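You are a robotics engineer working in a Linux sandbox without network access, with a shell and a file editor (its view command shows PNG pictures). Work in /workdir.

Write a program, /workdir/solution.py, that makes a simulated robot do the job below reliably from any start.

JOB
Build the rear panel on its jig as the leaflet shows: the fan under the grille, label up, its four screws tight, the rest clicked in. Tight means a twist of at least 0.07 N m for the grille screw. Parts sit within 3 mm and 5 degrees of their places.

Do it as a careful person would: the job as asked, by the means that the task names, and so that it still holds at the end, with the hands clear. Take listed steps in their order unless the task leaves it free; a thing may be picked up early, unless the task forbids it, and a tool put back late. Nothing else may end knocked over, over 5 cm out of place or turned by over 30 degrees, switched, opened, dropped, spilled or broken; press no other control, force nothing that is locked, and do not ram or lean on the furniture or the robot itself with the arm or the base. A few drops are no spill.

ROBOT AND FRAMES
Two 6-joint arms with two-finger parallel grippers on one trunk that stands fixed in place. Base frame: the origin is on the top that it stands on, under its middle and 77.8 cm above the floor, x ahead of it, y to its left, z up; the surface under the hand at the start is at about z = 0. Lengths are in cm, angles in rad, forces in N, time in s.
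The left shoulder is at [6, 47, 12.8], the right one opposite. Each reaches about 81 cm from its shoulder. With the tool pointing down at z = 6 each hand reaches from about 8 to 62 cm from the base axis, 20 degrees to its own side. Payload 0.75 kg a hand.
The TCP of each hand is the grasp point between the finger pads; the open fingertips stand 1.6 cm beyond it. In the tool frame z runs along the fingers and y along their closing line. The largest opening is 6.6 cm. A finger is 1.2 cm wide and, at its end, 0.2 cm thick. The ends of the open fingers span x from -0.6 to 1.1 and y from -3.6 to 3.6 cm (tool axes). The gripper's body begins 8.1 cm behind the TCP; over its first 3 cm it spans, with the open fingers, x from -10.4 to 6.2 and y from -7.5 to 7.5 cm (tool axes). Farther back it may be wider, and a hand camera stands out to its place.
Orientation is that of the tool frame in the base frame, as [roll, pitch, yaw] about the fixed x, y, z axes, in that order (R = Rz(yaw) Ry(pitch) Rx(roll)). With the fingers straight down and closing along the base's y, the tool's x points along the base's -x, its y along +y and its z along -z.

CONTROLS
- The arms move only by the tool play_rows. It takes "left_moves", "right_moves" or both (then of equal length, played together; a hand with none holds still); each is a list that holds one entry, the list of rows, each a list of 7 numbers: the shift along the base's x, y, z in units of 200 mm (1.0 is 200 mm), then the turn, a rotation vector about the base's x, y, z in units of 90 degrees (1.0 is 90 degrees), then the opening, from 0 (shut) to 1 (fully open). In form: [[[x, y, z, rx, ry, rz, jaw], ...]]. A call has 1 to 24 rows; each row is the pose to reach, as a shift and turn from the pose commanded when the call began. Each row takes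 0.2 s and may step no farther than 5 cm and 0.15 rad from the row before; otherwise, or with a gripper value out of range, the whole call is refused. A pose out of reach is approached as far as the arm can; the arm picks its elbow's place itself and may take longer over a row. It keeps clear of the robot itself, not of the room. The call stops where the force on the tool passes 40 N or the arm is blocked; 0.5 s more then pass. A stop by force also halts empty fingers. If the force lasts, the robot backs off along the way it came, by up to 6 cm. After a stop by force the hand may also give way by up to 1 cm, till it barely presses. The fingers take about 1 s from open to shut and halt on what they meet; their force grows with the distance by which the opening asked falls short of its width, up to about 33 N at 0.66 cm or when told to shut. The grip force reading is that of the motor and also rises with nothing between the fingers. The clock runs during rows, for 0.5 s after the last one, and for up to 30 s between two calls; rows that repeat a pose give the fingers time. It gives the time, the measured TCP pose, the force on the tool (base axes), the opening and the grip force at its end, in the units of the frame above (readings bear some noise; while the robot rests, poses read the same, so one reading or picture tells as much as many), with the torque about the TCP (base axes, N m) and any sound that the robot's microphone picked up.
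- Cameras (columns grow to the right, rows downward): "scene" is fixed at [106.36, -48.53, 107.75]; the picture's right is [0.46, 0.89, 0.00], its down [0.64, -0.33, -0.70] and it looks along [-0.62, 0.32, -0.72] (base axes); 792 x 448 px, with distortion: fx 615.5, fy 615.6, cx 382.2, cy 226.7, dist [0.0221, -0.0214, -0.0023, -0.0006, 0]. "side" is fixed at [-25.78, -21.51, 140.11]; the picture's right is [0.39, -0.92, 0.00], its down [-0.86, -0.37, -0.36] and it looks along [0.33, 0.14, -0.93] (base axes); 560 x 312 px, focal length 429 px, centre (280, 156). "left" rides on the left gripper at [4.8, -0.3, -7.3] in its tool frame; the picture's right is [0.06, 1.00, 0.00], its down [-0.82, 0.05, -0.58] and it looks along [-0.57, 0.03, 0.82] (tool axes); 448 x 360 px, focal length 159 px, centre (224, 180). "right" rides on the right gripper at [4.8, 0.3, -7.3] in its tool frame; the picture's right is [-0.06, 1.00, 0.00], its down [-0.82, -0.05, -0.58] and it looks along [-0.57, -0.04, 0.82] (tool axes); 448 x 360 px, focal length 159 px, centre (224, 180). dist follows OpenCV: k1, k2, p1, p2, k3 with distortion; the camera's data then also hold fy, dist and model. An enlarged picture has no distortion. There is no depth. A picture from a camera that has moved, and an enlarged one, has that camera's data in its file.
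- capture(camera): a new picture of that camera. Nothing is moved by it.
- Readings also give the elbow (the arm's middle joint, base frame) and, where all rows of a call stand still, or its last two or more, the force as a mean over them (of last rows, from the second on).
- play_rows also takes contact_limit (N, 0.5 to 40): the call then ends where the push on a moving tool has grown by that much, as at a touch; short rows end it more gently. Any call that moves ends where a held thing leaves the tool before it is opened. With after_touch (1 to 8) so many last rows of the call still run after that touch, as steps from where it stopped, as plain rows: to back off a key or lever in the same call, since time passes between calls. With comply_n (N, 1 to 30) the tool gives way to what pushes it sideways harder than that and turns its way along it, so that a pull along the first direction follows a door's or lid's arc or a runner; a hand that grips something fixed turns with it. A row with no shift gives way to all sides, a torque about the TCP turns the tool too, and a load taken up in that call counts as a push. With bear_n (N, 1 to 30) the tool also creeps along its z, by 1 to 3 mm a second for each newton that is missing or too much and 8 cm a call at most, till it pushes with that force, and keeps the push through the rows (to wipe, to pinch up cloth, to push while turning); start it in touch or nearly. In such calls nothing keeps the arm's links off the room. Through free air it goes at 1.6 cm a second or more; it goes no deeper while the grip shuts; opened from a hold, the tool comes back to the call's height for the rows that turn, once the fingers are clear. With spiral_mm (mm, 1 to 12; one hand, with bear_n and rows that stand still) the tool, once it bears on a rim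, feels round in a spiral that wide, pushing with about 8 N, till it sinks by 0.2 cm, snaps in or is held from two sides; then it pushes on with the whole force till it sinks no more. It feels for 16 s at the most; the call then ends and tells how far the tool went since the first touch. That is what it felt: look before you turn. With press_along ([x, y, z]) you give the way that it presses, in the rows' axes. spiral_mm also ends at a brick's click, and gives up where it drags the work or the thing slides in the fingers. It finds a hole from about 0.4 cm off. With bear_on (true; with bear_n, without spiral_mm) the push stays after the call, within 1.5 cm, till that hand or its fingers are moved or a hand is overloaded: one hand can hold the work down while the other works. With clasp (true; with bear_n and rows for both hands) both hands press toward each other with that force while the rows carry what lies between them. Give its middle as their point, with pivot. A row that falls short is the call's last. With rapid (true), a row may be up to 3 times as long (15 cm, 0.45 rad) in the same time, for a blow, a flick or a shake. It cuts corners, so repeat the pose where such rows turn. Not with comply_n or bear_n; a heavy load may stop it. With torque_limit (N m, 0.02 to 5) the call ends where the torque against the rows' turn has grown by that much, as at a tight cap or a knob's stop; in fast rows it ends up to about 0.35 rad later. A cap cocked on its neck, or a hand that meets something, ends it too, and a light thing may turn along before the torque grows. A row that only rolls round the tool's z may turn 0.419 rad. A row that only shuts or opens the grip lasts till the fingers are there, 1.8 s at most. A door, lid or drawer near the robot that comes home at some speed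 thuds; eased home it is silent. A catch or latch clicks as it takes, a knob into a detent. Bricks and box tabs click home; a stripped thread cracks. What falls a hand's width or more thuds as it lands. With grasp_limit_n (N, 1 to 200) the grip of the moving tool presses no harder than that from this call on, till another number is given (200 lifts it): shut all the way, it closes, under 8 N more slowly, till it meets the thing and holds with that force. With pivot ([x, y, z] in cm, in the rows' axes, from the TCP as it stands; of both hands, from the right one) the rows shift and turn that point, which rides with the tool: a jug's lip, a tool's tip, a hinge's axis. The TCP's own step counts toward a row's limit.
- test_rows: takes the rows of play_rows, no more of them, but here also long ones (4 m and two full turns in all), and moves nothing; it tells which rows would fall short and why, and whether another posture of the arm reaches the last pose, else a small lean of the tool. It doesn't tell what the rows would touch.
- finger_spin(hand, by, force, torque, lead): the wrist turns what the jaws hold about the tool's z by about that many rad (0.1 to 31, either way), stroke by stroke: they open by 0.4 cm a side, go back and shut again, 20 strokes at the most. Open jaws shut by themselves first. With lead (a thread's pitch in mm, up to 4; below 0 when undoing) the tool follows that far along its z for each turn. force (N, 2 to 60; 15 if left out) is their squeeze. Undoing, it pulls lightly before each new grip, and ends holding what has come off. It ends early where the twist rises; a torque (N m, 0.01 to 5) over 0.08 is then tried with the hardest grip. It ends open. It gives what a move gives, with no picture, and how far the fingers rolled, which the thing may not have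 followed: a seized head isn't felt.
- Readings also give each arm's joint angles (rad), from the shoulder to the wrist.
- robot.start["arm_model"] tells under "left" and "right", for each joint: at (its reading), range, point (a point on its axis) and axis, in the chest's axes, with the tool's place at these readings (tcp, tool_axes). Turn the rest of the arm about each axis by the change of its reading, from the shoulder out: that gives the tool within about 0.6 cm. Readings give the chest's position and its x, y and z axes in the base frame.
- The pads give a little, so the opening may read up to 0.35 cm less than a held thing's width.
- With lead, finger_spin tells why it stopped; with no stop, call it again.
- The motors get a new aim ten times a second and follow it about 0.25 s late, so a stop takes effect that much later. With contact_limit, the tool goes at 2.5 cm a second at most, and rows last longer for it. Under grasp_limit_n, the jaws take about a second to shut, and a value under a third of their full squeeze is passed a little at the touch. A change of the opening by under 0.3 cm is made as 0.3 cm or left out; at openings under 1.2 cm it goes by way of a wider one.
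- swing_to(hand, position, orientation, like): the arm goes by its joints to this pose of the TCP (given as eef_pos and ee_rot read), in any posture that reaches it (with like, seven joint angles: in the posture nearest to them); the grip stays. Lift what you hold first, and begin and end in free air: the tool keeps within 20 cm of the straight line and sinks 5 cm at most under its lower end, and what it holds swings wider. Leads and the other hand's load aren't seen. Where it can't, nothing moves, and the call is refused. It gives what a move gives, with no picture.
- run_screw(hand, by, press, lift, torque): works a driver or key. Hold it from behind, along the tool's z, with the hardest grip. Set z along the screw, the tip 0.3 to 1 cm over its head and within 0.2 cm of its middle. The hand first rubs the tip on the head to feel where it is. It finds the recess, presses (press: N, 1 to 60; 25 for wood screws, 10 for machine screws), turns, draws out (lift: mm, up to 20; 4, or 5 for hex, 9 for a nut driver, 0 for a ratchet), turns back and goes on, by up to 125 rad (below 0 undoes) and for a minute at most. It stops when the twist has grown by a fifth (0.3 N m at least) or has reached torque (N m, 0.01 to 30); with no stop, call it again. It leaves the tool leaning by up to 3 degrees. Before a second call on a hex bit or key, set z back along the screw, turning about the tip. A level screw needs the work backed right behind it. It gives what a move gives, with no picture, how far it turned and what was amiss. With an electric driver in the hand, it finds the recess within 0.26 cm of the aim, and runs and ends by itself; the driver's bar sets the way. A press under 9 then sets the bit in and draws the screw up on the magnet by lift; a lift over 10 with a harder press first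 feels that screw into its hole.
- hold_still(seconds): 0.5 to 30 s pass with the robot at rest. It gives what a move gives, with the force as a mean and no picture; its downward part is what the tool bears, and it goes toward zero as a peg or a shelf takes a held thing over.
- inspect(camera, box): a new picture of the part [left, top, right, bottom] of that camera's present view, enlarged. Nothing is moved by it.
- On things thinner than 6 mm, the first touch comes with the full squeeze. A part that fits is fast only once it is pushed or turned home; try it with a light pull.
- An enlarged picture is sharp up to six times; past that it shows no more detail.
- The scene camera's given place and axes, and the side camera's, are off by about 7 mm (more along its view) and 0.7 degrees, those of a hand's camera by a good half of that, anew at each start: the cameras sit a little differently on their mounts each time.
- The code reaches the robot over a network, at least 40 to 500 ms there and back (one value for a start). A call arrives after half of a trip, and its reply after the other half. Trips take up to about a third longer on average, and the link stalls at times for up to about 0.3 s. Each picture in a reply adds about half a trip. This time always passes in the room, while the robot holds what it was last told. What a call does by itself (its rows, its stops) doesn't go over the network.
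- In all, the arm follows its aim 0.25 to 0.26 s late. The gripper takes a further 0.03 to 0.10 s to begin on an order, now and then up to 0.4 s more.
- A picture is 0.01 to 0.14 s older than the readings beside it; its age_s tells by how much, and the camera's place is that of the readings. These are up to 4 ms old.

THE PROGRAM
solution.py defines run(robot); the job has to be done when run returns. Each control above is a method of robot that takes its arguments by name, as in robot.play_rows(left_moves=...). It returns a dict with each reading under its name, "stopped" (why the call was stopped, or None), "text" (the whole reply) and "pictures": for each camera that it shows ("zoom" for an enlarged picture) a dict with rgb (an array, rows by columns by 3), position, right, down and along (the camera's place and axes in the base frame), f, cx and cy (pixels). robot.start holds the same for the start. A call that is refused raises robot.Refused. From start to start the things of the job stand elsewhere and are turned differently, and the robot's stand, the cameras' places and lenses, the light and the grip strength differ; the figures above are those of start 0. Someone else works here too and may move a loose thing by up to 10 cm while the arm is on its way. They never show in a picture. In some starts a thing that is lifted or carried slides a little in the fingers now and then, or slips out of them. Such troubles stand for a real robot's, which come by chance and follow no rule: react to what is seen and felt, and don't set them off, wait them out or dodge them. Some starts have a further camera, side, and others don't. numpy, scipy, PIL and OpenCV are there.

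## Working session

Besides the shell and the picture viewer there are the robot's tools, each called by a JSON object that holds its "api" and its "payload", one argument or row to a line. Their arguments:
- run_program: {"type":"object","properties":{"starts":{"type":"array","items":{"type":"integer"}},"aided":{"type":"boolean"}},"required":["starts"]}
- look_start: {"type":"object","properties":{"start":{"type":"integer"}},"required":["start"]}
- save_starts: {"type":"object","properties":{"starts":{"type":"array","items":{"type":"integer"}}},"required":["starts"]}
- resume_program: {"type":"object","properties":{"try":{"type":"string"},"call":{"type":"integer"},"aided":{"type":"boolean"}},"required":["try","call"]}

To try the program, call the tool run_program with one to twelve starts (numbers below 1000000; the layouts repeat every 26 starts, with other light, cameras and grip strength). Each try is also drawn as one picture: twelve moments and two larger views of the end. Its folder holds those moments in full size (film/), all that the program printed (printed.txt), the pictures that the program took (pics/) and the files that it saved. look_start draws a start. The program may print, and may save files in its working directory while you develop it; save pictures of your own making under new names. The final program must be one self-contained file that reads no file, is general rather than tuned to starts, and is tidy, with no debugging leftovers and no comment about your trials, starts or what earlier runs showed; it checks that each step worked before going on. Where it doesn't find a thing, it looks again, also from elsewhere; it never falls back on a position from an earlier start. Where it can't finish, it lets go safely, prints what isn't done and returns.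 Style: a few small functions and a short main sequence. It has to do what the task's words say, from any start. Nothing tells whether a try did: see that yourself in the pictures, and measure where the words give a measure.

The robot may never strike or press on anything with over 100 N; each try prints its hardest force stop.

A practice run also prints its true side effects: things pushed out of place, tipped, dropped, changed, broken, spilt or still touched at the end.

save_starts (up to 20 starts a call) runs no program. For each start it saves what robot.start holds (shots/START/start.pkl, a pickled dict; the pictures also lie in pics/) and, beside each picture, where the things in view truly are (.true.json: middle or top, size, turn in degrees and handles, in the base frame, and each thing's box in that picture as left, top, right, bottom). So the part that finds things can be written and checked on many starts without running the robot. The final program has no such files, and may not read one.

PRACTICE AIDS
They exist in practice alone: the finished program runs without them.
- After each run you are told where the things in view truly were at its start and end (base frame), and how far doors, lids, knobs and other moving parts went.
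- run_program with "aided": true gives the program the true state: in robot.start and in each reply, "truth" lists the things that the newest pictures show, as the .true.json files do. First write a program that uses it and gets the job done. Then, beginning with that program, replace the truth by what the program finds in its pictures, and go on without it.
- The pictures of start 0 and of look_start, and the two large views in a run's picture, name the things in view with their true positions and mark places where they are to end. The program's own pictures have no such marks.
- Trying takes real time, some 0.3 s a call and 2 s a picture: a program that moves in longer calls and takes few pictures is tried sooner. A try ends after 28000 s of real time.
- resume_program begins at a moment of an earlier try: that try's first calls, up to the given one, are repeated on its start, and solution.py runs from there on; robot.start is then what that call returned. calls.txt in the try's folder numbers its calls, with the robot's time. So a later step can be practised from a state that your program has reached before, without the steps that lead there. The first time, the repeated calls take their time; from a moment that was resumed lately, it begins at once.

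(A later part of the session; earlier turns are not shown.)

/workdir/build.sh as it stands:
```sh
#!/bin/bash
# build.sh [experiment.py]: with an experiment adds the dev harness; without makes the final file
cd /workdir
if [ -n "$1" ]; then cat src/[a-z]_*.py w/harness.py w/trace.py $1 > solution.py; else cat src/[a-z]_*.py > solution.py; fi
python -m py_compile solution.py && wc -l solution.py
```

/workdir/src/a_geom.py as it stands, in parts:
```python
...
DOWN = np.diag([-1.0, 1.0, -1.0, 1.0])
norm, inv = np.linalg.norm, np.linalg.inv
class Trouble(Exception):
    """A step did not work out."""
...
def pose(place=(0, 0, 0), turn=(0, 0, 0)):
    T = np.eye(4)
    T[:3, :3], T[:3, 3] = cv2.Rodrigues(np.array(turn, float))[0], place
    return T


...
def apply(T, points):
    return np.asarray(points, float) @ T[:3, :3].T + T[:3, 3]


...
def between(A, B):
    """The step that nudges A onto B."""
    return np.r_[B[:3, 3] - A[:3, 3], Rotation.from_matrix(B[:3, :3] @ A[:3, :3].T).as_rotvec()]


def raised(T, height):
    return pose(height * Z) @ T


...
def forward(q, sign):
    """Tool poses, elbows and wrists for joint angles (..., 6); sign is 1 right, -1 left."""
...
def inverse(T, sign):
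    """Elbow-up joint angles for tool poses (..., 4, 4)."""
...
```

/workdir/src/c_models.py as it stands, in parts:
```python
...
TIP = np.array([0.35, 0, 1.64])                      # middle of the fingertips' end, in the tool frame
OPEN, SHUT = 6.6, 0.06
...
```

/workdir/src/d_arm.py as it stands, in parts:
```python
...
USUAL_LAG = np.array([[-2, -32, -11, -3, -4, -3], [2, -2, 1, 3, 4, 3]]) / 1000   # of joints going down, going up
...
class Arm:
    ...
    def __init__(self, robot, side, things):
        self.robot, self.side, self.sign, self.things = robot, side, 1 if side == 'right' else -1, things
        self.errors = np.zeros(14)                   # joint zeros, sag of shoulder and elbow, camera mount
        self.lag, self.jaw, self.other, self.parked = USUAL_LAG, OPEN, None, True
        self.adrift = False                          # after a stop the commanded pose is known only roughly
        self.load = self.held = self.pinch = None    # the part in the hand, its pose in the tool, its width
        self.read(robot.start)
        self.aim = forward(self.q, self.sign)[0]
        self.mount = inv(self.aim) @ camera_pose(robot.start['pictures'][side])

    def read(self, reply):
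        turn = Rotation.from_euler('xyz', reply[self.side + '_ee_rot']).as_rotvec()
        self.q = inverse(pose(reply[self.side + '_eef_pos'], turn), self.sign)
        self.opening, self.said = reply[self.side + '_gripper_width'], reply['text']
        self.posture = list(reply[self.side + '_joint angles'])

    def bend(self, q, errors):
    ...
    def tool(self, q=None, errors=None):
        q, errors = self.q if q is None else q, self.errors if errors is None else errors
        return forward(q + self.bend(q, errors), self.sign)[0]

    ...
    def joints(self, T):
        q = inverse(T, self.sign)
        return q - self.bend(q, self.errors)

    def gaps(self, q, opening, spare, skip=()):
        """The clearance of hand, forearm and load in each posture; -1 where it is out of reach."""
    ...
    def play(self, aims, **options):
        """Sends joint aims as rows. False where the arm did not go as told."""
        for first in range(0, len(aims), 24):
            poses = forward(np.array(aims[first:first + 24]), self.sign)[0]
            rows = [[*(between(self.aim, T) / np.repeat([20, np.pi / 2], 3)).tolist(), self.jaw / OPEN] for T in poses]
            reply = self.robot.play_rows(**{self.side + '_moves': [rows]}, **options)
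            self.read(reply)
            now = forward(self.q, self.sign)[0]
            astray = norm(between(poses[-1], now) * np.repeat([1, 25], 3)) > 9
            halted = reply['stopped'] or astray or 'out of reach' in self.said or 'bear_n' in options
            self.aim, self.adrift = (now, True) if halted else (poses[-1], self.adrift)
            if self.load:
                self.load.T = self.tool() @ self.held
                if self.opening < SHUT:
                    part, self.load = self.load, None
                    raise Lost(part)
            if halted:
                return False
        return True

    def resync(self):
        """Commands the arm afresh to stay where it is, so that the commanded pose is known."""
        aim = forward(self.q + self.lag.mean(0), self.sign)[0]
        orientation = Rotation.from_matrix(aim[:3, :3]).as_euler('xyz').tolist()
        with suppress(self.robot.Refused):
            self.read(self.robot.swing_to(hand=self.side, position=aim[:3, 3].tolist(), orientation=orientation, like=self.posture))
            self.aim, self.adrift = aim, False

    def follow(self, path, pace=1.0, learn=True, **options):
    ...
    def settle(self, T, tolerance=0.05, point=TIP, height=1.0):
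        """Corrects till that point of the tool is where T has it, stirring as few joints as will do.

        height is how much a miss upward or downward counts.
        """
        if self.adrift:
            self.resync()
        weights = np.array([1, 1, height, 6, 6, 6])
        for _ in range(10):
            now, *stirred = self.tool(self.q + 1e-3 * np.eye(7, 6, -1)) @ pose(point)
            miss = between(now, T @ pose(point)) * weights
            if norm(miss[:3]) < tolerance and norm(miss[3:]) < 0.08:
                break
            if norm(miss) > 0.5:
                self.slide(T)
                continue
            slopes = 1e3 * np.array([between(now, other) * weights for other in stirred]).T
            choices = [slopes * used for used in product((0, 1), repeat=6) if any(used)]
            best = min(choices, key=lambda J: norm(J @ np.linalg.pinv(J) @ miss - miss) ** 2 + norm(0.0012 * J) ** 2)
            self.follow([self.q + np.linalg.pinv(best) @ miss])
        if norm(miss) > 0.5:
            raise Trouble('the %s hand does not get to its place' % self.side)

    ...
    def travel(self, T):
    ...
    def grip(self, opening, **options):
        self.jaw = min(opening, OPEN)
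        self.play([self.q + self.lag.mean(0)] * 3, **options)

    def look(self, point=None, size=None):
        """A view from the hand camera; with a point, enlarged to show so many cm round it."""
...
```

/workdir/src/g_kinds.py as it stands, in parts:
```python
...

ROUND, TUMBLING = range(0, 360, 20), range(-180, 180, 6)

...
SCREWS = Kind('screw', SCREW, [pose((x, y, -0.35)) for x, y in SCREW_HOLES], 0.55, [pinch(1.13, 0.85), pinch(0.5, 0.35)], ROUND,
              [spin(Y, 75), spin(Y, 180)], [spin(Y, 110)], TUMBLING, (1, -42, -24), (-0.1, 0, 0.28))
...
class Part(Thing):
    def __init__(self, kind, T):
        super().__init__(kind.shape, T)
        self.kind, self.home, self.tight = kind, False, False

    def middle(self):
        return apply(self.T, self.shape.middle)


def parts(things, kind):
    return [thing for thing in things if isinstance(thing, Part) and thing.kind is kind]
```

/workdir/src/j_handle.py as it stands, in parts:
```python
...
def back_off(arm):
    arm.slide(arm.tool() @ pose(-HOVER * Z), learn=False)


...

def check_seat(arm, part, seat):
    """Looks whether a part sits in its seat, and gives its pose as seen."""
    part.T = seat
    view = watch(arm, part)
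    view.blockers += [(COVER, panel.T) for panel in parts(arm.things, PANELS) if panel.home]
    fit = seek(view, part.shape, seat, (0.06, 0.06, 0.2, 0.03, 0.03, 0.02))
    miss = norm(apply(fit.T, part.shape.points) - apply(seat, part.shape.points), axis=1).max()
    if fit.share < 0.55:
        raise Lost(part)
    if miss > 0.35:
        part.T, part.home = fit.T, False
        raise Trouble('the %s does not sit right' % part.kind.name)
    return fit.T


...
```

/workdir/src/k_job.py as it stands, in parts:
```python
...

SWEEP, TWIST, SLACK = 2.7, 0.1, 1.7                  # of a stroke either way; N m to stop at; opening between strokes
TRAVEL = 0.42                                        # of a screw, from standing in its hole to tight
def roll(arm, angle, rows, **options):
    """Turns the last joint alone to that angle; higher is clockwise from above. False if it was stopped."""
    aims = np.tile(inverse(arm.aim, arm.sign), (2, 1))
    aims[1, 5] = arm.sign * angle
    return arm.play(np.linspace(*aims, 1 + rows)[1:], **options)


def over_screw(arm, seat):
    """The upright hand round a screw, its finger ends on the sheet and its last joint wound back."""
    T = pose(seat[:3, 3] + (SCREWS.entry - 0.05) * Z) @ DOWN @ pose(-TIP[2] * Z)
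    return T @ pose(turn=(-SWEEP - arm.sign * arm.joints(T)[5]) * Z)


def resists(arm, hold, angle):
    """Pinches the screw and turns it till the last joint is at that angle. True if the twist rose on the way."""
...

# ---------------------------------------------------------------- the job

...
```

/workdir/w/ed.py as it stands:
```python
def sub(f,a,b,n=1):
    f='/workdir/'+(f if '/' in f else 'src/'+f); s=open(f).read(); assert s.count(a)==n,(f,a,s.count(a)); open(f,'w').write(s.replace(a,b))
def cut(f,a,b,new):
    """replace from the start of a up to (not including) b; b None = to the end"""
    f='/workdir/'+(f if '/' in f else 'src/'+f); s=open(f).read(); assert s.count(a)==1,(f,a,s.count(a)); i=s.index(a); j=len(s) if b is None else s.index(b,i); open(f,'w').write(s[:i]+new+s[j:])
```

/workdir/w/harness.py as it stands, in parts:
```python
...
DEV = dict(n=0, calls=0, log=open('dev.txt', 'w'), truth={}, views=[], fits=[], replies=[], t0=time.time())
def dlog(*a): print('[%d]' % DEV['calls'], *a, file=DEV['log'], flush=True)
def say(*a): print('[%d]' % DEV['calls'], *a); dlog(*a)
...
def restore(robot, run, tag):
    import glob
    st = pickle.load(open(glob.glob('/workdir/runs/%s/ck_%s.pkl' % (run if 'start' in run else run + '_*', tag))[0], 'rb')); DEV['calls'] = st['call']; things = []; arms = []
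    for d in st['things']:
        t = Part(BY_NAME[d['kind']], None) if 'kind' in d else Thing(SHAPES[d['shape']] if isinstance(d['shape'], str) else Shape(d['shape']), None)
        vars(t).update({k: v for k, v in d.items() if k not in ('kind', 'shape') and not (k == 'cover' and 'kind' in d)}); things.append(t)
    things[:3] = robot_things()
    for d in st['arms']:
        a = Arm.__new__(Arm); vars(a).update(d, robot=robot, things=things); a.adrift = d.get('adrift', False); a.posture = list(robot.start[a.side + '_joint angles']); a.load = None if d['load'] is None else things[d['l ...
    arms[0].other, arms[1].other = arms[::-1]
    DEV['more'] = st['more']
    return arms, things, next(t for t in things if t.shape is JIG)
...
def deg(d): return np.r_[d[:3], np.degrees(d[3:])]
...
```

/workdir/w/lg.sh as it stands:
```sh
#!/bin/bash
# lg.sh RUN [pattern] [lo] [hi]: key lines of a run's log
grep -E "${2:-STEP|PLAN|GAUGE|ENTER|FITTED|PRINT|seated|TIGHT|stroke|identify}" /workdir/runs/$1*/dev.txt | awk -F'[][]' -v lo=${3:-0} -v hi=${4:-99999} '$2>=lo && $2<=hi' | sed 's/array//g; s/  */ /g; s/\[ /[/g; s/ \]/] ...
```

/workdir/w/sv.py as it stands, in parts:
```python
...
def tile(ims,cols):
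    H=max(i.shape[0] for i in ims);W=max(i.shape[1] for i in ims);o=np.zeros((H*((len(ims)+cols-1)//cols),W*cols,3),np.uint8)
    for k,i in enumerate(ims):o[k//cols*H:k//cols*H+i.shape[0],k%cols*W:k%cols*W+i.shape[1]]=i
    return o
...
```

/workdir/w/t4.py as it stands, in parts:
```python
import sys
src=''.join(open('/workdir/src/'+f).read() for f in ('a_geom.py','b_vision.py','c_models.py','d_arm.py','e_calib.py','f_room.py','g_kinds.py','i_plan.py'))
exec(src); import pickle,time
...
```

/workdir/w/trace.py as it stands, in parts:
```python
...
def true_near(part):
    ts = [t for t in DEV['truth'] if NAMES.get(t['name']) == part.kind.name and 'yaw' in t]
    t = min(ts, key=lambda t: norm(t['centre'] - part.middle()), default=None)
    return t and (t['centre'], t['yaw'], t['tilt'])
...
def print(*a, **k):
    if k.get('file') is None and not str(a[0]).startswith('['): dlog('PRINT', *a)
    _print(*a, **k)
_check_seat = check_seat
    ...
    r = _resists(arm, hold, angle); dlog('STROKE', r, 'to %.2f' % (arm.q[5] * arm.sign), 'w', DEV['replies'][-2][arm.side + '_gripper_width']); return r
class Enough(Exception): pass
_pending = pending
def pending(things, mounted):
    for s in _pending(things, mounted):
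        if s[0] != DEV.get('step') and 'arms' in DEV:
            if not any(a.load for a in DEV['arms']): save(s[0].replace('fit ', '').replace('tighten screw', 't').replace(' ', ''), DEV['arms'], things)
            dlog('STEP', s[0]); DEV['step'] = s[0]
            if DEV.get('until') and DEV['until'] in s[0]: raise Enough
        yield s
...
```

View /workdir/w/m.png

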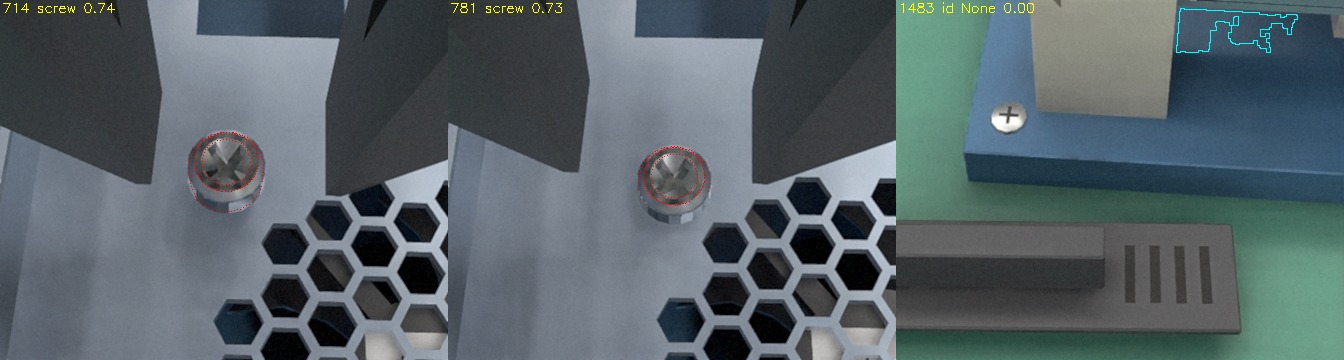

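```bash
cd /workdir; W=330 w/lg.sh 061 "play_rows|swing" 762 778; python - <<'E'
import pickle,numpy as np
R=pickle.load(open('/workdir/runs/061_start0/replies.pkl','rb'))
for r in R:
    if 723<=r['call']<=778 and r['left_gripper_width']<1.0: print(r['call'],r['left_moment'],r['left_gripper_width'],r['left_joint angles'][6],r['left_eef_pos'])
E
```

```text
[762] play_rows left {'left_moves': 3} t 1495.2 [23.56, 9.16, 5.38] F [1.6, -3.6, -0.7] w 0.8 32.8 
[763] play_rows left {'left_moves': 24, 'torque_limit': 0.1} t 1505.8 [23.61, 9.19, 5.47] F [0.5, -1.4, 0.6] w 0.78 33.0 
[764] play_rows left {'left_moves': 3} t 1507.2 [23.64, 9.11, 5.49] F [2.1, -5.1, 0.7] w 1.67 0.1 
[765] play_rows left {'left_moves': 14} t 1510.9 [23.62, 9.19, 5.51] F [0.8, -0.9, 0.7] w 1.67 0.0 
[766] play_rows left {'left_moves': 3} t 1512.4 [23.56, 9.04, 5.48] F [-0.1, 1.1, 2.4] w 1.67 0.0 
[767] play_rows left {'left_moves': 3} t 1513.8 [23.59, 9.07, 5.46] F [1.9, -3.3, 0.5] w 1.67 0.0 
[768] play_rows left {'left_moves': 3} t 1515.3 [23.57, 9.08, 5.46] F [-2.0, 3.1, 0.6] w 0.74 32.6 
[769] play_rows left {'left_moves': 24, 'torque_limit': 0.1} t 1519.4 [22.87, 9.17, 5.5] F [-0.7, 0.6, -1.2] w 0.0 26.1 stopped in row 10 (left hand): the held thing left the tool; the commanded pose is now the measured one stopped in row 10 (left hand): the held thing left the tool; the commanded pose is now the measured one
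[770] play_rows left {'left_moves': 3} t 1520.8 [22.98, 9.28, 5.52] F [0.4, -0.1, -3.7] w 1.69 0.0 
[771] play_rows left {'left_moves': 14} t 1524.5 [22.97, 9.02, 6.17] F [-2.5, 4.7, -1.7] w 1.69 0.1 
[772] swing_to left {'hand': 'left', 'position': [23.11, 8.73, 7.19], 'orientation': [3.13, 0.02, -1.58], 'like': [1.15, 0.34, 0.0, 1.68, 0.0, 1.18, 2.71]} t 1525.6 [22.96, 8.94, 6.2] F [2.7, -4.8, 0.0] w 1.69 0.0 
[773] play_rows left {'left_moves': 3} t 1527.0 [23.55, 9.22, 5.39] F [-0.1, -1.8, 7.4] w 1.69 0.1 
[774] play_rows left {'left_moves': 3} t 1528.5 [23.59, 9.25, 5.38] F [2.3, -4.0, 2.4] w 0.78 32.9 
[775] play_rows left {'left_moves': 24, 'torque_limit': 0.1} t 1537.3 [23.57, 9.2, 5.5] F [-0.2, 4.4, 0.1] w 0.78 33.2 
[776] play_rows left {'left_moves': 3} t 1538.8 [23.56, 9.18, 5.51] F [-1.0, 0.7, -0.8] w 1.67 0.0 
[777] play_rows left {'left_moves': 4} t 1540.4 [23.57, 9.09, 8.54] F [-0.3, 0.5, -5.6] w 1.67 0.1 
[778] play_rows left {'left_moves': 24} t 1546.2 [23.53, 9.12, 8.22] F [-0.9, 1.0, -0.2] w 1.67 0.0 
724 [-0.03, -0.09, -0.02] 0.8 2.7 [23.52, 9.12, 5.4]
725 [-0.27, -0.03, 0.11] 0.8 -2.686 [23.58, 9.16, 5.42]
729 [-0.07, -0.08, -0.02] 0.78 2.7 [23.53, 9.17, 5.44]
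730 [0.12, 0.16, 0.03] 0.78 -2.688 [23.56, 9.2, 5.44]
734 [0.26, 0.14, -0.02] 0.78 2.695 [23.55, 9.2, 5.49]
735 [-0.02, 0.08, 0.07] 0.78 -2.691 [23.53, 9.21, 5.49]
739 [-0.29, -0.01, 0.0] 0.78 2.7 [23.56, 9.13, 5.44]
740 [-0.19, -0.03, 0.03] 0.78 -2.693 [23.58, 9.16, 5.45]
744 [-0.17, -0.14, 0.02] 0.78 2.698 [23.56, 9.24, 5.39]
745 [-0.23, -0.17, 0.06] 0.78 -2.697 [23.54, 9.2, 5.44]
749 [-0.18, -0.16, 0.03] 0.78 2.693 [23.55, 9.19, 5.43]
750 [0.04, -0.03, 0.02] 0.78 -2.69 [23.57, 9.19, 5.46]
756 [-0.16, -0.14, 0.01] 0.78 2.697 [23.54, 9.18, 5.4]
757 [-0.09, -0.02, 0.12] 0.78 -2.69 [23.62, 9.21, 5.44]
762 [0.18, 0.19, 0.02] 0.8 2.693 [23.56, 9.16, 5.38]
763 [0.11, 0.09, 0.1] 0.78 -2.684 [23.61, 9.19, 5.47]
768 [-0.15, -0.12, 0.0] 0.74 2.698 [23.57, 9.08, 5.46]
769 [-0.21, -0.09, -0.01] 0.0 0.592 [22.87, 9.17, 5.5]
774 [0.21, 0.2, 0.03] 0.78 2.695 [23.59, 9.25, 5.38]
775 [-0.12, -0.02, 0.1] 0.78 -2.686 [23.57, 9.2, 5.5]
```

```bash
cd /workdir; cat > exp/e19.py <<'E'
def yaw_of(arm, screw):
    arm.look(screw.middle(), 4); return true_near(screw)[1]
def experiment(robot):
    arms, things, jig = restore(robot, '060_start0', 'sc3'); arm = arms[0]
    for screw, off in zip(parts(things, SCREWS), (0, 0.15, 0.3, 0.15)):
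        seat = screw.T; arm.jaw = SLACK
        arm.travel(raised(over_screw(arm, seat), 2)); seen = check_seat(arm, screw, screw.T)
        hold = over_screw(arm, pose((*seen[:2, 3], seat[2, 3]))) @ pose(-off * X)
        arm.settle(raised(hold, 0.8), point=TIP * Z); y = yaw_of(arm, screw); total = 0; slips = 0
        for n in range(11):
            roll(arm, -SWEEP, 14); arm.settle(hold, 0.06, TIP * Z); arm.grip(0); out = []
            y2 = yaw_of(arm, screw); back = (y - y2 + 180) % 360 - 180; y = y2
            for a in ([SWEEP] if n < 6 else np.linspace(-SWEEP, SWEEP, 7)[1:]):
                a0 = arm.q[5] * arm.sign; aims = np.tile(inverse(arm.aim, arm.sign), (2, 1)); aims[1, 5] = arm.sign * a
                rows = list(np.linspace(*aims, 21 if n < 6 else 6)[1:]); ok = arm.play(rows + rows[-1:] * 3); r = DEV['last']
                want = np.degrees(arm.q[5] * arm.sign - a0); y2 = yaw_of(arm, screw); lost = (want - (y - y2) + 180) % 360 - 180; y = y2; total += want - lost
                loc = apply(inv(arm.tool()), seen[:3, 3] + 0.8 * Z)
                out.append('[%d M%.2f lag%d w%.2f x%.2f%s]' % (lost, r['left_moment'][2], 1000 * (a - arm.q[5] * arm.sign), arm.opening, loc[0], ' CRACK' * ('crack' in r['text'])))
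                slips += lost > 25
                if not ok or arm.opening < .5: break
            dlog('RES off', off, n, 'back', back, 'total %.1f' % np.radians(total), *out)
            arm.grip(SLACK)
            if slips > 7: break
        back_off(arm)
E
./build.sh exp/e19.py
```

```text
1689 solution.py
```

{"api": "resume_program", "payload": {
  "try": "060_start0",
  "call": 712,
  "aided": true
}}

```text
start 0: the program ran to its end; ended at 2285 s after 533 calls; force stops 0; side effects: none; picture: runs/062_start0/film.png
truly, at the start (base frame, cm): exhaust fan middle [15.1, -4.4, 1.3], turned -85.0 degrees; rear panel middle [40.4, 1.8, 0.8], turned -90.0 degrees; grille screw middle [32.8, -8.6, 0.7], turned 41.0 degrees; grille screw middle [26.7, -5.8, 1.4], turned -34.0 degrees; grille screw middle [36.3, -19.0, 0.4], turned 0.0 degrees; power inlet middle [33.5, 45.3, 1.3], turned 176.0 degrees; snap-in rocker middle [25.5, 34.8, 0.8], turned -49.0 degrees; port blank middle [33.0, 25.5, 0.9], turned -155.0 degrees; grommet middle [22.8, -46.9, 0.7], turned 113.0 degrees; grommet middle [14.6, -30.0, 0.7], turned 161.0 degrees; slot blank middle [49.0, 23.5, 0.9], turned -67.0 degrees; slot blank middle [40.6, 37.5, 0.9], turned 177.0 degrees; slot blank middle [21.9, 27.4, 0.9], turned -115.0 degrees; slot blank middle [17.6, 15.4, 0.9], turned -177.0 degrees; cross screwdriver middle [34.5, -28.6, 10.1], turned -90.0 degrees; rear panel leaflet middle [59.3, -2.6, 13.3], turned -89.0 degrees
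truly, at the end (base frame, cm): exhaust fan middle [25.8, 6.0, 2.3], turned -90.0 degrees; rear panel middle [25.8, -2.0, 4.3], turned -90.0 degrees; grille screw middle [23.3, 8.5, 3.4], turned 166.0 degrees; grille screw middle [28.3, 3.5, 3.4], turned -75.0 degrees; grille screw middle [23.3, 3.5, 3.4], turned 124.0 degrees; grille screw middle [28.3, 8.5, 3.4], turned -113.0 degrees; power inlet middle [33.5, 45.3, 1.3], turned 176.0 degrees; snap-in rocker middle [25.5, 34.8, 0.8], turned -49.0 degrees; port blank middle [33.0, 25.5, 0.9], turned -155.0 degrees; grommet middle [22.8, -46.9, 0.7], turned 113.0 degrees; grommet middle [14.6, -30.0, 0.7], turned 161.0 degrees; slot blank middle [49.0, 23.5, 0.9], turned -67.0 degrees; slot blank middle [40.6, 37.5, 0.9], turned 177.0 degrees; slot blank middle [21.9, 27.4, 0.9], turned -115.0 degrees; slot blank middle [17.6, 15.4, 0.9], turned -177.0 degrees; exhaust fan rotor middle [25.8, 6.0, 2.2], turned to -0.2 degrees (shut 0.0, open 360.0)
truly, parts that move: exhaust fan rotor turns from 0 (shut) to 360 (open) degrees: -0 at the start, -0.3 to 0.6 on the way, -0.2 at the end
real 422 s, 1245 calls
```

```bash
cd /workdir; W=300 w/lg.sh 062 "RES|PRINT"; grep -c heard runs/062*/dev.txt
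```

```text
[725] RES off 0 0 back 0.0 total 5.4 [1 M0.09 lag7 w0.80 x-0.02]
[731] RES off 0 1 back 1.0 total 10.8 [0 M0.07 lag8 w0.78 x0.01]
[744] RES off 0 2 back -1.0 total 16.2 [0 M-0.02 lag6 w0.78 x-0.05]
[760] RES off 0 3 back 0.0 total 21.5 [2 M0.05 lag0 w0.78 x-0.04]
[767] RES off 0 4 back 0.0 total 26.9 [0 M0.03 lag1 w0.78 x-0.02]
[783] RES off 0 5 back 0.0 total 32.3 [0 M0.05 lag11 w0.78 x-0.12]
[803] RES off 0 6 back 0.0 total 37.7 [0 M0.11 lag7 w0.80 x-0.01] [0 M-0.02 lag0 w0.80 x-0.04] [0 M0.07 lag4 w0.80 x-0.07] [0 M0.06 lag7 w0.78 x-0.14] [0 M0.15 lag10 w0.78 x-0.10] [0 M0.05 lag8 w0.80 x-0.04]
[825] RES off 0 7 back 0.0 total 38.2 [27 M0.11 lag5 w0.74 x-0.05] [47 M0.07 lag4 w0.74 x-0.08] [50 M0.03 lag6 w0.53 x-0.47] [50 M0.00 lag10 w0.00 x-0.78]
[841] RES off 0 8 back 0.0 total 38.0 [51 M0.02 lag4 w0.63 x-0.27] [63 M0.01 lag8 w0.00 x-0.51]
[855] RES off 0 9 back 0.0 total 38.2 [45 M0.07 lag8 w0.74 x0.03] [48 M0.07 lag5 w0.74 x-0.07] [51 M0.03 lag5 w0.53 x-0.46] [47 M-0.03 lag8 w0.00 x-0.75]
[870] RES off 0.15 0 back 0.0 total 5.3 [3 M0.11 lag10 w0.78 x0.10]
[880] RES off 0.15 1 back 0.0 total 10.7 [0 M0.09 lag6 w0.80 x0.07]
[887] RES off 0.15 2 back 0.0 total 16.1 [0 M0.05 lag1 w0.78 x0.15]
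[895] RES off 0.15 3 back 0.0 total 21.5 [2 M0.10 lag7 w0.78 x0.12]
[902] RES off 0.15 4 back 0.0 total 26.8 [2 M0.08 lag6 w0.78 x0.17]
[912] RES off 0.15 5 back 0.0 total 32.3 [-1 M0.06 lag3 w0.78 x0.14]
[930] RES off 0.15 6 back 0.0 total 37.6 [0 M0.02 lag4 w0.78 x0.10] [0 M0.04 lag3 w0.78 x0.01] [0 M0.04 lag2 w0.78 x-0.05] [0 M0.03 lag2 w0.78 x-0.05] [0 M0.06 lag4 w0.78 x0.01] [0 M0.09 lag11 w0.78 x0.09]
[949] RES off 0.15 7 back 0.0 total 38.2 [32 M0.06 lag6 w0.78 x0.20] [47 M0.06 lag6 w0.74 x0.02] [45 M0.14 lag10 w0.74 x-0.12] [49 M0.10 lag10 w0.74 x-0.18] [51 M0.13 lag9 w0.74 x-0.27] [52 M0.12 lag11 w0.34 x-0.42]
[966] RES off 0.15 8 back 0.0 total 38.1 [51 M0.00 lag2 w0.74 x0.17] [51 M0.04 lag4 w0.72 x0.05] [50 M0.11 lag5 w0.74 x-0.22] [51 M-0.06 lag0 w0.55 x-0.48] [46 M-0.03 lag176 w0.00 x-0.71]
[992] RES off 0.3 0 back 0.0 total 5.4 [0 M0.07 lag5 w0.80 x0.28]
[1002] RES off 0.3 1 back -1.0 total 10.8 [1 M0.07 lag6 w0.78 x0.26]
[1018] RES off 0.3 2 back 0.0 total 16.1 [0 M0.07 lag8 w0.78 x0.21]
[1029] RES off 0.3 3 back 0.0 total 21.5 [0 M0.03 lag9 w0.78 x0.26]
[1037] RES off 0.3 4 back 1.0 total 26.9 [0 M-0.01 lag4 w0.78 x0.26]
[1046] RES off 0.3 5 back 0.0 total 32.3 [0 M0.09 lag10 w0.78 x0.22]
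[1066] RES off 0.3 6 back 0.0 total 37.7 [0 M0.05 lag2 w0.78 x0.25] [0 M0.03 lag6 w0.78 x0.17] [0 M0.09 lag9 w0.78 x0.10] [0 M0.03 lag8 w0.78 x0.10] [0 M-0.01 lag-3 w0.78 x0.15] [-1 M0.08 lag9 w0.78 x0.21]
[1087] RES off 0.3 7 back 0.0 total 38.6 [13 M0.13 lag11 w0.78 x0.45] [44 M0.09 lag4 w0.74 x0.23] [45 M-0.01 lag1 w0.74 x-0.03] [51 M0.03 lag4 w0.72 x-0.18] [50 M0.12 lag8 w0.65 x-0.36] [36 M0.02 lag276 w0.00 x-0.45]
[1106] RES off 0.3 8 back 0.0 total 38.7 [49 M0.12 lag12 w0.80 x0.32] [51 M0.15 lag10 w0.78 x0.07] [50 M0.10 lag4 w0.72 x-0.08] [51 M0.09 lag12 w0.74 x-0.09] [50 M0.10 lag12 w0.72 x0.07] [50 M0.07 lag7 w0.74 x0.16]
[1124] RES off 0.15 0 back 0.0 total 5.4 [1 M0.07 lag2 w0.78 x0.13]
[1136] RES off 0.15 1 back 0.0 total 10.8 [0 M0.05 lag3 w0.78 x0.19]
[1145] RES off 0.15 2 back -1.0 total 16.2 [-1 M0.03 lag6 w0.78 x0.16]
[1152] RES off 0.15 3 back 0.0 total 21.6 [0 M0.07 lag10 w0.80 x0.13]
[1166] RES off 0.15 4 back 0.0 total 27.0 [1 M0.03 lag6 w0.80 x0.10]
[1182] RES off 0.15 5 back 0.0 total 32.3 [1 M0.01 lag0 w0.78 x0.23]
[1201] RES off 0.15 6 back 0.0 total 37.7 [0 M0.07 lag5 w0.78 x0.12] [0 M0.05 lag4 w0.78 x0.04] [0 M0.04 lag6 w0.78 x-0.00] [0 M-0.01 lag-1 w0.78 x0.02] [0 M0.08 lag6 w0.78 x0.11] [0 M0.03 lag2 w0.78 x0.15]
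[1223] RES off 0.15 7 back -1.0 total 38.2 [27 M0.05 lag4 w0.74 x0.15] [49 M0.07 lag9 w0.76 x-0.01] [51 M0.10 lag10 w0.74 x-0.07] [50 M0.12 lag9 w0.72 x-0.09] [50 M0.13 lag10 w0.74 x-0.14] [50 M0.08 lag8 w0.74 x0.04]
[1243] RES off 0.15 8 back 0.0 total 38.3 [51 M0.07 lag7 w0.78 x-0.07] [50 M0.10 lag10 w0.72 x-0.16] [50 M0.06 lag4 w0.70 x-0.29] [51 M-0.02 lag6 w0.00 x-0.71]
[1245] PRINT real 422 s, 1245 calls
0
```

```bash
cd /workdir; python - <<'E'
exec(open('/workdir/w/ed.py').read())
sub('d_arm.py','''        self.adrift = False                          # after a stop the commanded pose is known only roughly
''','')
sub('d_arm.py','''        self.opening, self.said = reply[self.side + '_gripper_width'], reply['text']
        self.posture = list(reply[self.side + '_joint angles'])
''','''        self.opening, self.posture = reply[self.side + '_gripper_width'], list(reply[self.side + '_joint angles'])
''')
sub('d_arm.py','self.lag, self.jaw, self.other, self.parked = USUAL_LAG, OPEN, None, True',"self.lag, self.jaw, self.other, self.parked, self.said = USUAL_LAG, OPEN, None, True, ''")
cut('d_arm.py','            now = forward(self.q, self.sign)[0]\n            astray','            if self.load:\n                self.load.T','''            now, self.said = forward(self.q, self.sign)[0], reply['text']
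            astray = norm(between(poses[-1], now) * np.repeat([1, 25], 3)) > 9
            halted = reply['stopped'] or astray or 'out of reach' in self.said or 'bear_n' in options
            self.aim = now if halted else poses[-1]
            if halted:
                self.resync()
''')
sub('d_arm.py','            self.aim, self.adrift = aim, False\n','            self.aim = aim\n')
sub('d_arm.py','''        if self.adrift:
            self.resync()
        weights''','        weights')
sub('d_arm.py','''            if self.adrift:
                self.resync()
''','')
sub('g_kinds.py','self.kind, self.home, self.tight = kind, False, False','self.kind, self.home, self.tight, self.turned = kind, False, False, 0')
sub('j_handle.py','def check_seat(arm, part, seat):','def check_seat(arm, part, seat, tolerance=0.35):')
sub('j_handle.py','if miss > 0.35:','if miss > tolerance:')
cut('k_job.py','SWEEP, TWIST, SLACK','# ---------------------------------------------------------------- the job','''SWEEP, TWIST, SLACK = 2.65, 0.1, 1.7                 # of a stroke either way; N m to stop at; opening between strokes
THREAD, PITCH = 6 * 2 * np.pi, 0.07                  # the turn that takes a standing screw to its seat


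def roll(arm, angle, rows, **options):
    """Turns the last joint alone to that angle; higher is clockwise from above."""
    aims = np.tile(inverse(arm.aim, arm.sign), (2, 1))
    aims[1, 5] = arm.sign * angle
    arm.play(np.linspace(*aims, 1 + rows)[1:], **options)


def over_screw(arm, seat):
    """The upright hand round a screw, its finger ends on the sheet and its last joint wound back."""
    T = pose(seat[:3, 3] + (SCREWS.entry - 0.05) * Z) @ DOWN @ pose(-TIP[2] * Z)
    return T @ pose(turn=(-SWEEP - arm.sign * arm.joints(T)[5]) * Z)


def stroke(arm, screw, hold, angle):
    """Pinches the screw and turns it by that angle, or till it resists. True if it did resist."""
    roll(arm, -SWEEP, 1 + int((arm.sign * arm.q[5] + SWEEP) / 0.39))
    arm.settle(hold, 0.08, TIP * Z)
    arm.grip(0)
    gripped = arm.opening > 0.7
    if gripped:
        roll(arm, angle - SWEEP, 24, torque_limit=TWIST)
        screw.turned += arm.sign * arm.q[5] + SWEEP
    resisted = 'torque grew' in arm.said
    arm.grip(SLACK)
    if not gripped:
        back_off(arm)
        raise Trouble('the fingers miss the screw')
    return resisted


def tighten(arms, doubt, screw, seat):
    """Runs a screw down with the fingers, then tightens it in the middle of their pads, where they hold best."""
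    def sunk():
        return raised(seat, -min(screw.turned, THREAD) / (2 * np.pi) * PITCH)

    arm = max(arms, key=lambda arm: arm.gaps(arm.joints(over_screw(arm, seat))[None], SLACK, 0, arm.things)[0])
    arm.jaw, resisted = SLACK, 0
    arm.travel(raised(over_screw(arm, seat), 2))
    hold = over_screw(arm, pose((*check_seat(arm, screw, sunk())[:2, 3], seat[2, 3])))
    arm.settle(raised(hold, 0.8), point=TIP * Z)
    while screw.turned < THREAD - 2:
        stroke(arm, screw, hold @ pose(-0.1 * X), min(2 * SWEEP, THREAD - 0.7 - screw.turned))
    while resisted < 2 and screw.turned < THREAD + 8:
        resisted += stroke(arm, screw, hold @ pose(-0.4 * X), 1.7)
    back_off(arm)
    check_seat(arm, screw, sunk(), 0.25)
    screw.tight = True


''')
sub('w/harness.py',"a.adrift = d.get('adrift', False); ",'')
cut('w/trace.py','def check_seat(','class Enough','''def check_seat(arm, part, seat, *a):
    T = _check_seat(arm, part, seat, *a); dlog('SEATED', part.kind.name, deg(between(seat, T)), true_near(part)); return T
_stroke = stroke
def stroke(arm, screw, hold, angle):
    r = _stroke(arm, screw, hold, angle)
    if angle < 2 or r:
        if DEV['truth']: arm.look(screw.middle(), 4)
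        dlog('STROKE', r, 'turned %.2f' % screw.turned, 'w', DEV['replies'][-2][arm.side + '_gripper_width'], true_near(screw))
    return r
''')
sub('w/trace.py',"if DEV.get('until') and","if DEV.get('verbose'): say('STEP', s[0])\n            if DEV.get('until') and")
sub('w/trace.py',"        yield s\n","        DEV['seen'] = DEV.get('seen', []) + [s[0]]\n        if DEV.get('troubles', 0) > DEV.get('limit', 8) and 'arms' in DEV: raise Enough\n        yield s\n")
sub('w/trace.py',"dlog('PRINT', *a)","dlog('PRINT', *a); DEV['troubles'] = DEV.get('troubles', 0) + 1; a = ('[%d]' % DEV['calls'], *a)")
E
./build.sh exp/p5.py; sed -i 's/ROUND, TUMBLING/ROUND, TUMBLING/' src/g_kinds.py
```

```text
1675 solution.py
```

{"api": "resume_program", "payload": {
  "try": "060_start0",
  "call": 712,
  "aided": true
}}

```text
start 0: the program ran to its end; ended at 5107 s after 1687 calls; force stops 0; side effects: none; picture: runs/063_start0/film.png
truly, at the start (base frame, cm): exhaust fan middle [15.1, -4.4, 1.3], turned -85.0 degrees; rear panel middle [40.4, 1.8, 0.8], turned -90.0 degrees; grille screw middle [32.8, -8.6, 0.7], turned 41.0 degrees; grille screw middle [26.7, -5.8, 1.4], turned -34.0 degrees; grille screw middle [36.3, -19.0, 0.4], turned 0.0 degrees; power inlet middle [33.5, 45.3, 1.3], turned 176.0 degrees; snap-in rocker middle [25.5, 34.8, 0.8], turned -49.0 degrees; port blank middle [33.0, 25.5, 0.9], turned -155.0 degrees; grommet middle [22.8, -46.9, 0.7], turned 113.0 degrees; grommet middle [14.6, -30.0, 0.7], turned 161.0 degrees; slot blank middle [49.0, 23.5, 0.9], turned -67.0 degrees; slot blank middle [40.6, 37.5, 0.9], turned 177.0 degrees; slot blank middle [21.9, 27.4, 0.9], turned -115.0 degrees; slot blank middle [17.6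, 15.4, 0.9], turned -177.0 degrees; cross screwdriver middle [34.5, -28.6, 10.1], turned -90.0 degrees; rear panel leaflet middle [59.3, -2.6, 13.3], turned -89.0 degrees
truly, at the end (base frame, cm): exhaust fan middle [25.8, 6.0, 2.3], turned -90.0 degrees; rear panel middle [25.8, -2.0, 4.3], turned -90.0 degrees; power inlet middle [23.8, 12.0, 3.1], turned -90.0 degrees; snap-in rocker middle [27.9, 12.0, 3.4], turned -90.0 degrees; port blank middle [23.7, -4.2, 4.0], turned 90.0 degrees; grommet middle [28.2, -6.4, 4.1], turned 174.0 degrees; grommet middle [28.2, -2.0, 3.8], turned -177.0 degrees; slot blank middle [49.0, 23.5, 0.9], turned -67.0 degrees; slot blank middle [40.6, 37.5, 0.9], turned 177.0 degrees; slot blank middle [21.9, 27.4, 0.9], turned -115.0 degrees; slot blank middle [17.6, 15.4, 0.9], turned -177.0 degrees; cross screwdriver middle [34.5, -28.6, 10.1], turned -90.0 degrees; way bar (green end pushed in: it drives in; red: o middle [33.9, -37.3, 10.8], slid to 0.5 (shut -0.5, open 0.5); electric cross screwdriver middle [34.4, -37.3, 15.9], turned -90.0 degrees; exhaust fan rotor middle [25.8, 6.0, 2.2], turned to 3.3 degrees (shut 0.0, open 360.0); rear panel leaflet middle [59.3, -2.6, 13.3], turned -89.0 degrees
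truly, parts that move: exhaust fan rotor turns from 0 (shut) to 360 (open) degrees: -0 at the start, -0.3 to 3.4 on the way, 3.3 at the end; way bar (green end pushed in: it drives in; red: o slides from -5 (shut) to 5 (open) mm: 5 at the start, 5 to 5 on the way, 5 at the end; electric cross screwdriver shaft turns from 0 (shut) to 360 (open) degrees: 0 at the start, 0 to 0 on the way, 0 at the end
[1014] fit rocker 1: the rocker is not where it was
[1189] fit grommet 2: the grommet is not where it was
[1497] fit grommet 2: no grommet is to be found
[1656] fit grommet 2: no grommet is to be found
[1798] fit grommet 2: no grommet is to be found
[1942] fit grommet 2: no grommet is to be found
[2091] fit grommet 2: no grommet is to be found
[2245] fit grommet 2: no grommet is to be found
[2399] fit grommet 2: no grommet is to be found
[2399] undone ['fit grommet 2', 'fit slot blank 1', 'fit slot blank 2']
[2399] real 1133 s, 2399 calls
```

```bash
cd /workdir; W=170 w/lg.sh 063 "STEP|STROKE|SEATED|PRINT|PLAN|ENTER|FITTED"
```

```text
[712] STEP tighten screw 1
[714] SEATED screw [0.01 -0.07 -0.08 -0.97 0.1 0.09] ([23.3, 8.5, 3.8], -138.0, 0)
[755] STROKE True turned 33.93 w 0.78 ([23.3, 8.5, 3.4], 81.0, 0)
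[766] STROKE False turned 38.67 w 0.76 ([23.3, 8.5, 3.4], -157.0, 0)
[773] STROKE True turned 39.48 w 0.78 ([23.3, 8.5, 3.4], -159.0, 0)
[782] STROKE True turned 39.61 w 0.74 ([23.3, 8.5, 3.4], -160.0, 0)
[784] SEATED screw [0.01 -0.03 0.01 0.46 0.04 0.01] ([23.3, 8.5, 3.4], -160.0, 0)
[784] STEP tighten screw 2
[786] SEATED screw [-0.01 -0.08 -0.06 -1.11 0.16 0.05] ([28.3, 3.5, 3.8], -53.0, 0)
[844] STROKE False turned 38.68 w 0.8 ([28.3, 3.5, 3.4], -97.0, 0)
[850] STROKE False turned 40.37 w 0.74 ([28.3, 3.5, 3.4], -123.0, 0)
[859] STROKE True turned 40.96 w 0.78 ([28.3, 3.5, 3.4], -131.0, 0)
[867] STROKE True turned 41.30 w 0.72 ([28.3, 3.5, 3.4], -131.0, 0)
[869] SEATED screw [-0.02 -0.02 0.03 -0.17 -0.52 -0.05] ([28.3, 3.5, 3.4], -131.0, 0)
[869] STEP tighten screw 3
[871] SEATED screw [-0.03 -0.08 -0.05 -1.65 -0.73 0.17] ([28.3, 8.5, 3.8], -86.0, 0)
[917] STROKE False turned 38.68 w 0.74 ([28.3, 8.5, 3.4], -109.0, 0)
[927] STROKE True turned 39.49 w 0.78 ([28.3, 8.5, 3.4], -110.0, 0)
[934] STROKE True turned 40.43 w 0.74 ([28.3, 8.5, 3.4], -112.0, 0)
[936] SEATED screw [-0.01 -0. 0.04 0.24 -0.56 -0.09] ([28.3, 8.5, 3.4], -112.0, 0)
[936] STEP tighten screw 4
[938] SEATED screw [-0.02 -0.03 0.02 -2.02 -0.92 -0.06] ([23.3, 3.5, 3.8], 155.0, 0)
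[993] STROKE False turned 38.67 w 0.78 ([23.3, 3.5, 3.4], 111.0, 0)
[1001] STROKE True turned 39.27 w 0.74 ([23.3, 3.5, 3.4], 79.0, 0)
[1009] STROKE True turned 39.92 w 0.74 ([23.3, 3.5, 3.4], 77.0, 0)
[1011] SEATED screw [-0.04 0.01 -0.01 0.2 -1.07 0.06] ([23.3, 3.5, 3.4], 77.0, 0)
[1011] STEP fit rocker 1
[1011] PLAN rocker left from [26.2 34.9 0.7] to [40. 8. 0.] z 1.00 final False lean 46 36 w 2.19 0.3 s
[1014] PRINT fit rocker 1: the rocker is not where it was
[1018] PLAN rocker left from [34.7 33.4 0.7] to [40. 8. 0.] z 1.00 final False lean 40 42 w 2.19 0.4 s
[1033] PLAN rocker left from [40. 8. 1.1] to [28.6 12.1 2.4] z 1.00 final True lean 0 0 w 1.1 0.2 s
[1059] ENTER click_in True [0.05 -0.09 -0.14 -0.26 -0.46 0.05] 
[1062] SEATED rocker [-0. 0.02 0.09 0.21 0.12 0.18] ([27.9, 12.0, 3.4], -90.0, 0)
[1062] FITTED rocker [28.57 12.12 3.47] ([27.9, 12.0, 3.4], -90.0, 0)
[1062] STEP fit inlet 1
[1062] PLAN inlet left from [34.3 45.4 1.2] to [24.5 12.1 1.9] z 1.00 final True lean 0 0 w 3.1 0.1 s
[1082] ENTER click_in True [0.12 -0.11 -0.13 -2.21 -0.97 -0.12] 
[1085] SEATED inlet [0.03 0.02 -0.1 -0.07 0.32 -0.15] ([23.8, 12.0, 3.1], -90.0, 0)
[1085] FITTED inlet [24.47 12.11 3.15] ([23.8, 12.0, 3.1], -90.0, 0)
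[1085] STEP fit port blank 1
[1085] PLAN port blank left from [33.7 25.6 0.8] to [24.4 -4.1 3.1] z 1.00 final True lean 0 0 w 0.56 0.1 s
[1121] ENTER click_in True [-0.03 -0.17 -0.05 -4.31 -1.32 -0.49] 
[1124] SEATED port blank [-0.04 0.01 -0.02 0.1 -0.46 0.07] ([23.7, -4.2, 4.0], 90.0, 0)
[1124] FITTED port blank [24.39 -4.09 3.97] ([23.7, -4.2, 4.0], 90.0, 0)
[1124] STEP fit grommet 1
[1124] PLAN grommet right from [15.4 -29.8 0.8] to [28.9 -1.9 3.] z 1.00 final True lean 0 0 w 2.3 0.6 s
[1157] ENTER click_in True [0.08 0.24 -0.11 2.05 -1.41 -0.09] 
[1160] SEATED grommet [-0.04 -0. 0.11 -0.57 0.36 0.05] ([28.2, -2.0, 3.8], -177.0, 0)
[1160] FITTED grommet [28.88 -1.88 3.71] ([28.2, -2.0, 3.8], -177.0, 0)
[1160] STEP fit grommet 2
[1160] PLAN grommet right from [23.6 -47. 0.7] to [28.9 -6.3 3.] z 1.00 final True lean 0 0 w 2.3 0.5 s
[1186] ENTER click_in True [0.04 -0.01 0.16 2.26 -0.83 0.3] 
[1189] PRINT fit grommet 2: the grommet is not where it was
[1497] PRINT fit grommet 2: no grommet is to be found
[1656] PRINT fit grommet 2: no grommet is to be found
[1798] PRINT fit grommet 2: no grommet is to be found
[1942] PRINT fit grommet 2: no grommet is to be found
[2091] PRINT fit grommet 2: no grommet is to be found
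[2245] PRINT fit grommet 2: no grommet is to be found
[2399] PRINT fit grommet 2: no grommet is to be found
[2399] PRINT real 1133 s, 2399 calls
```

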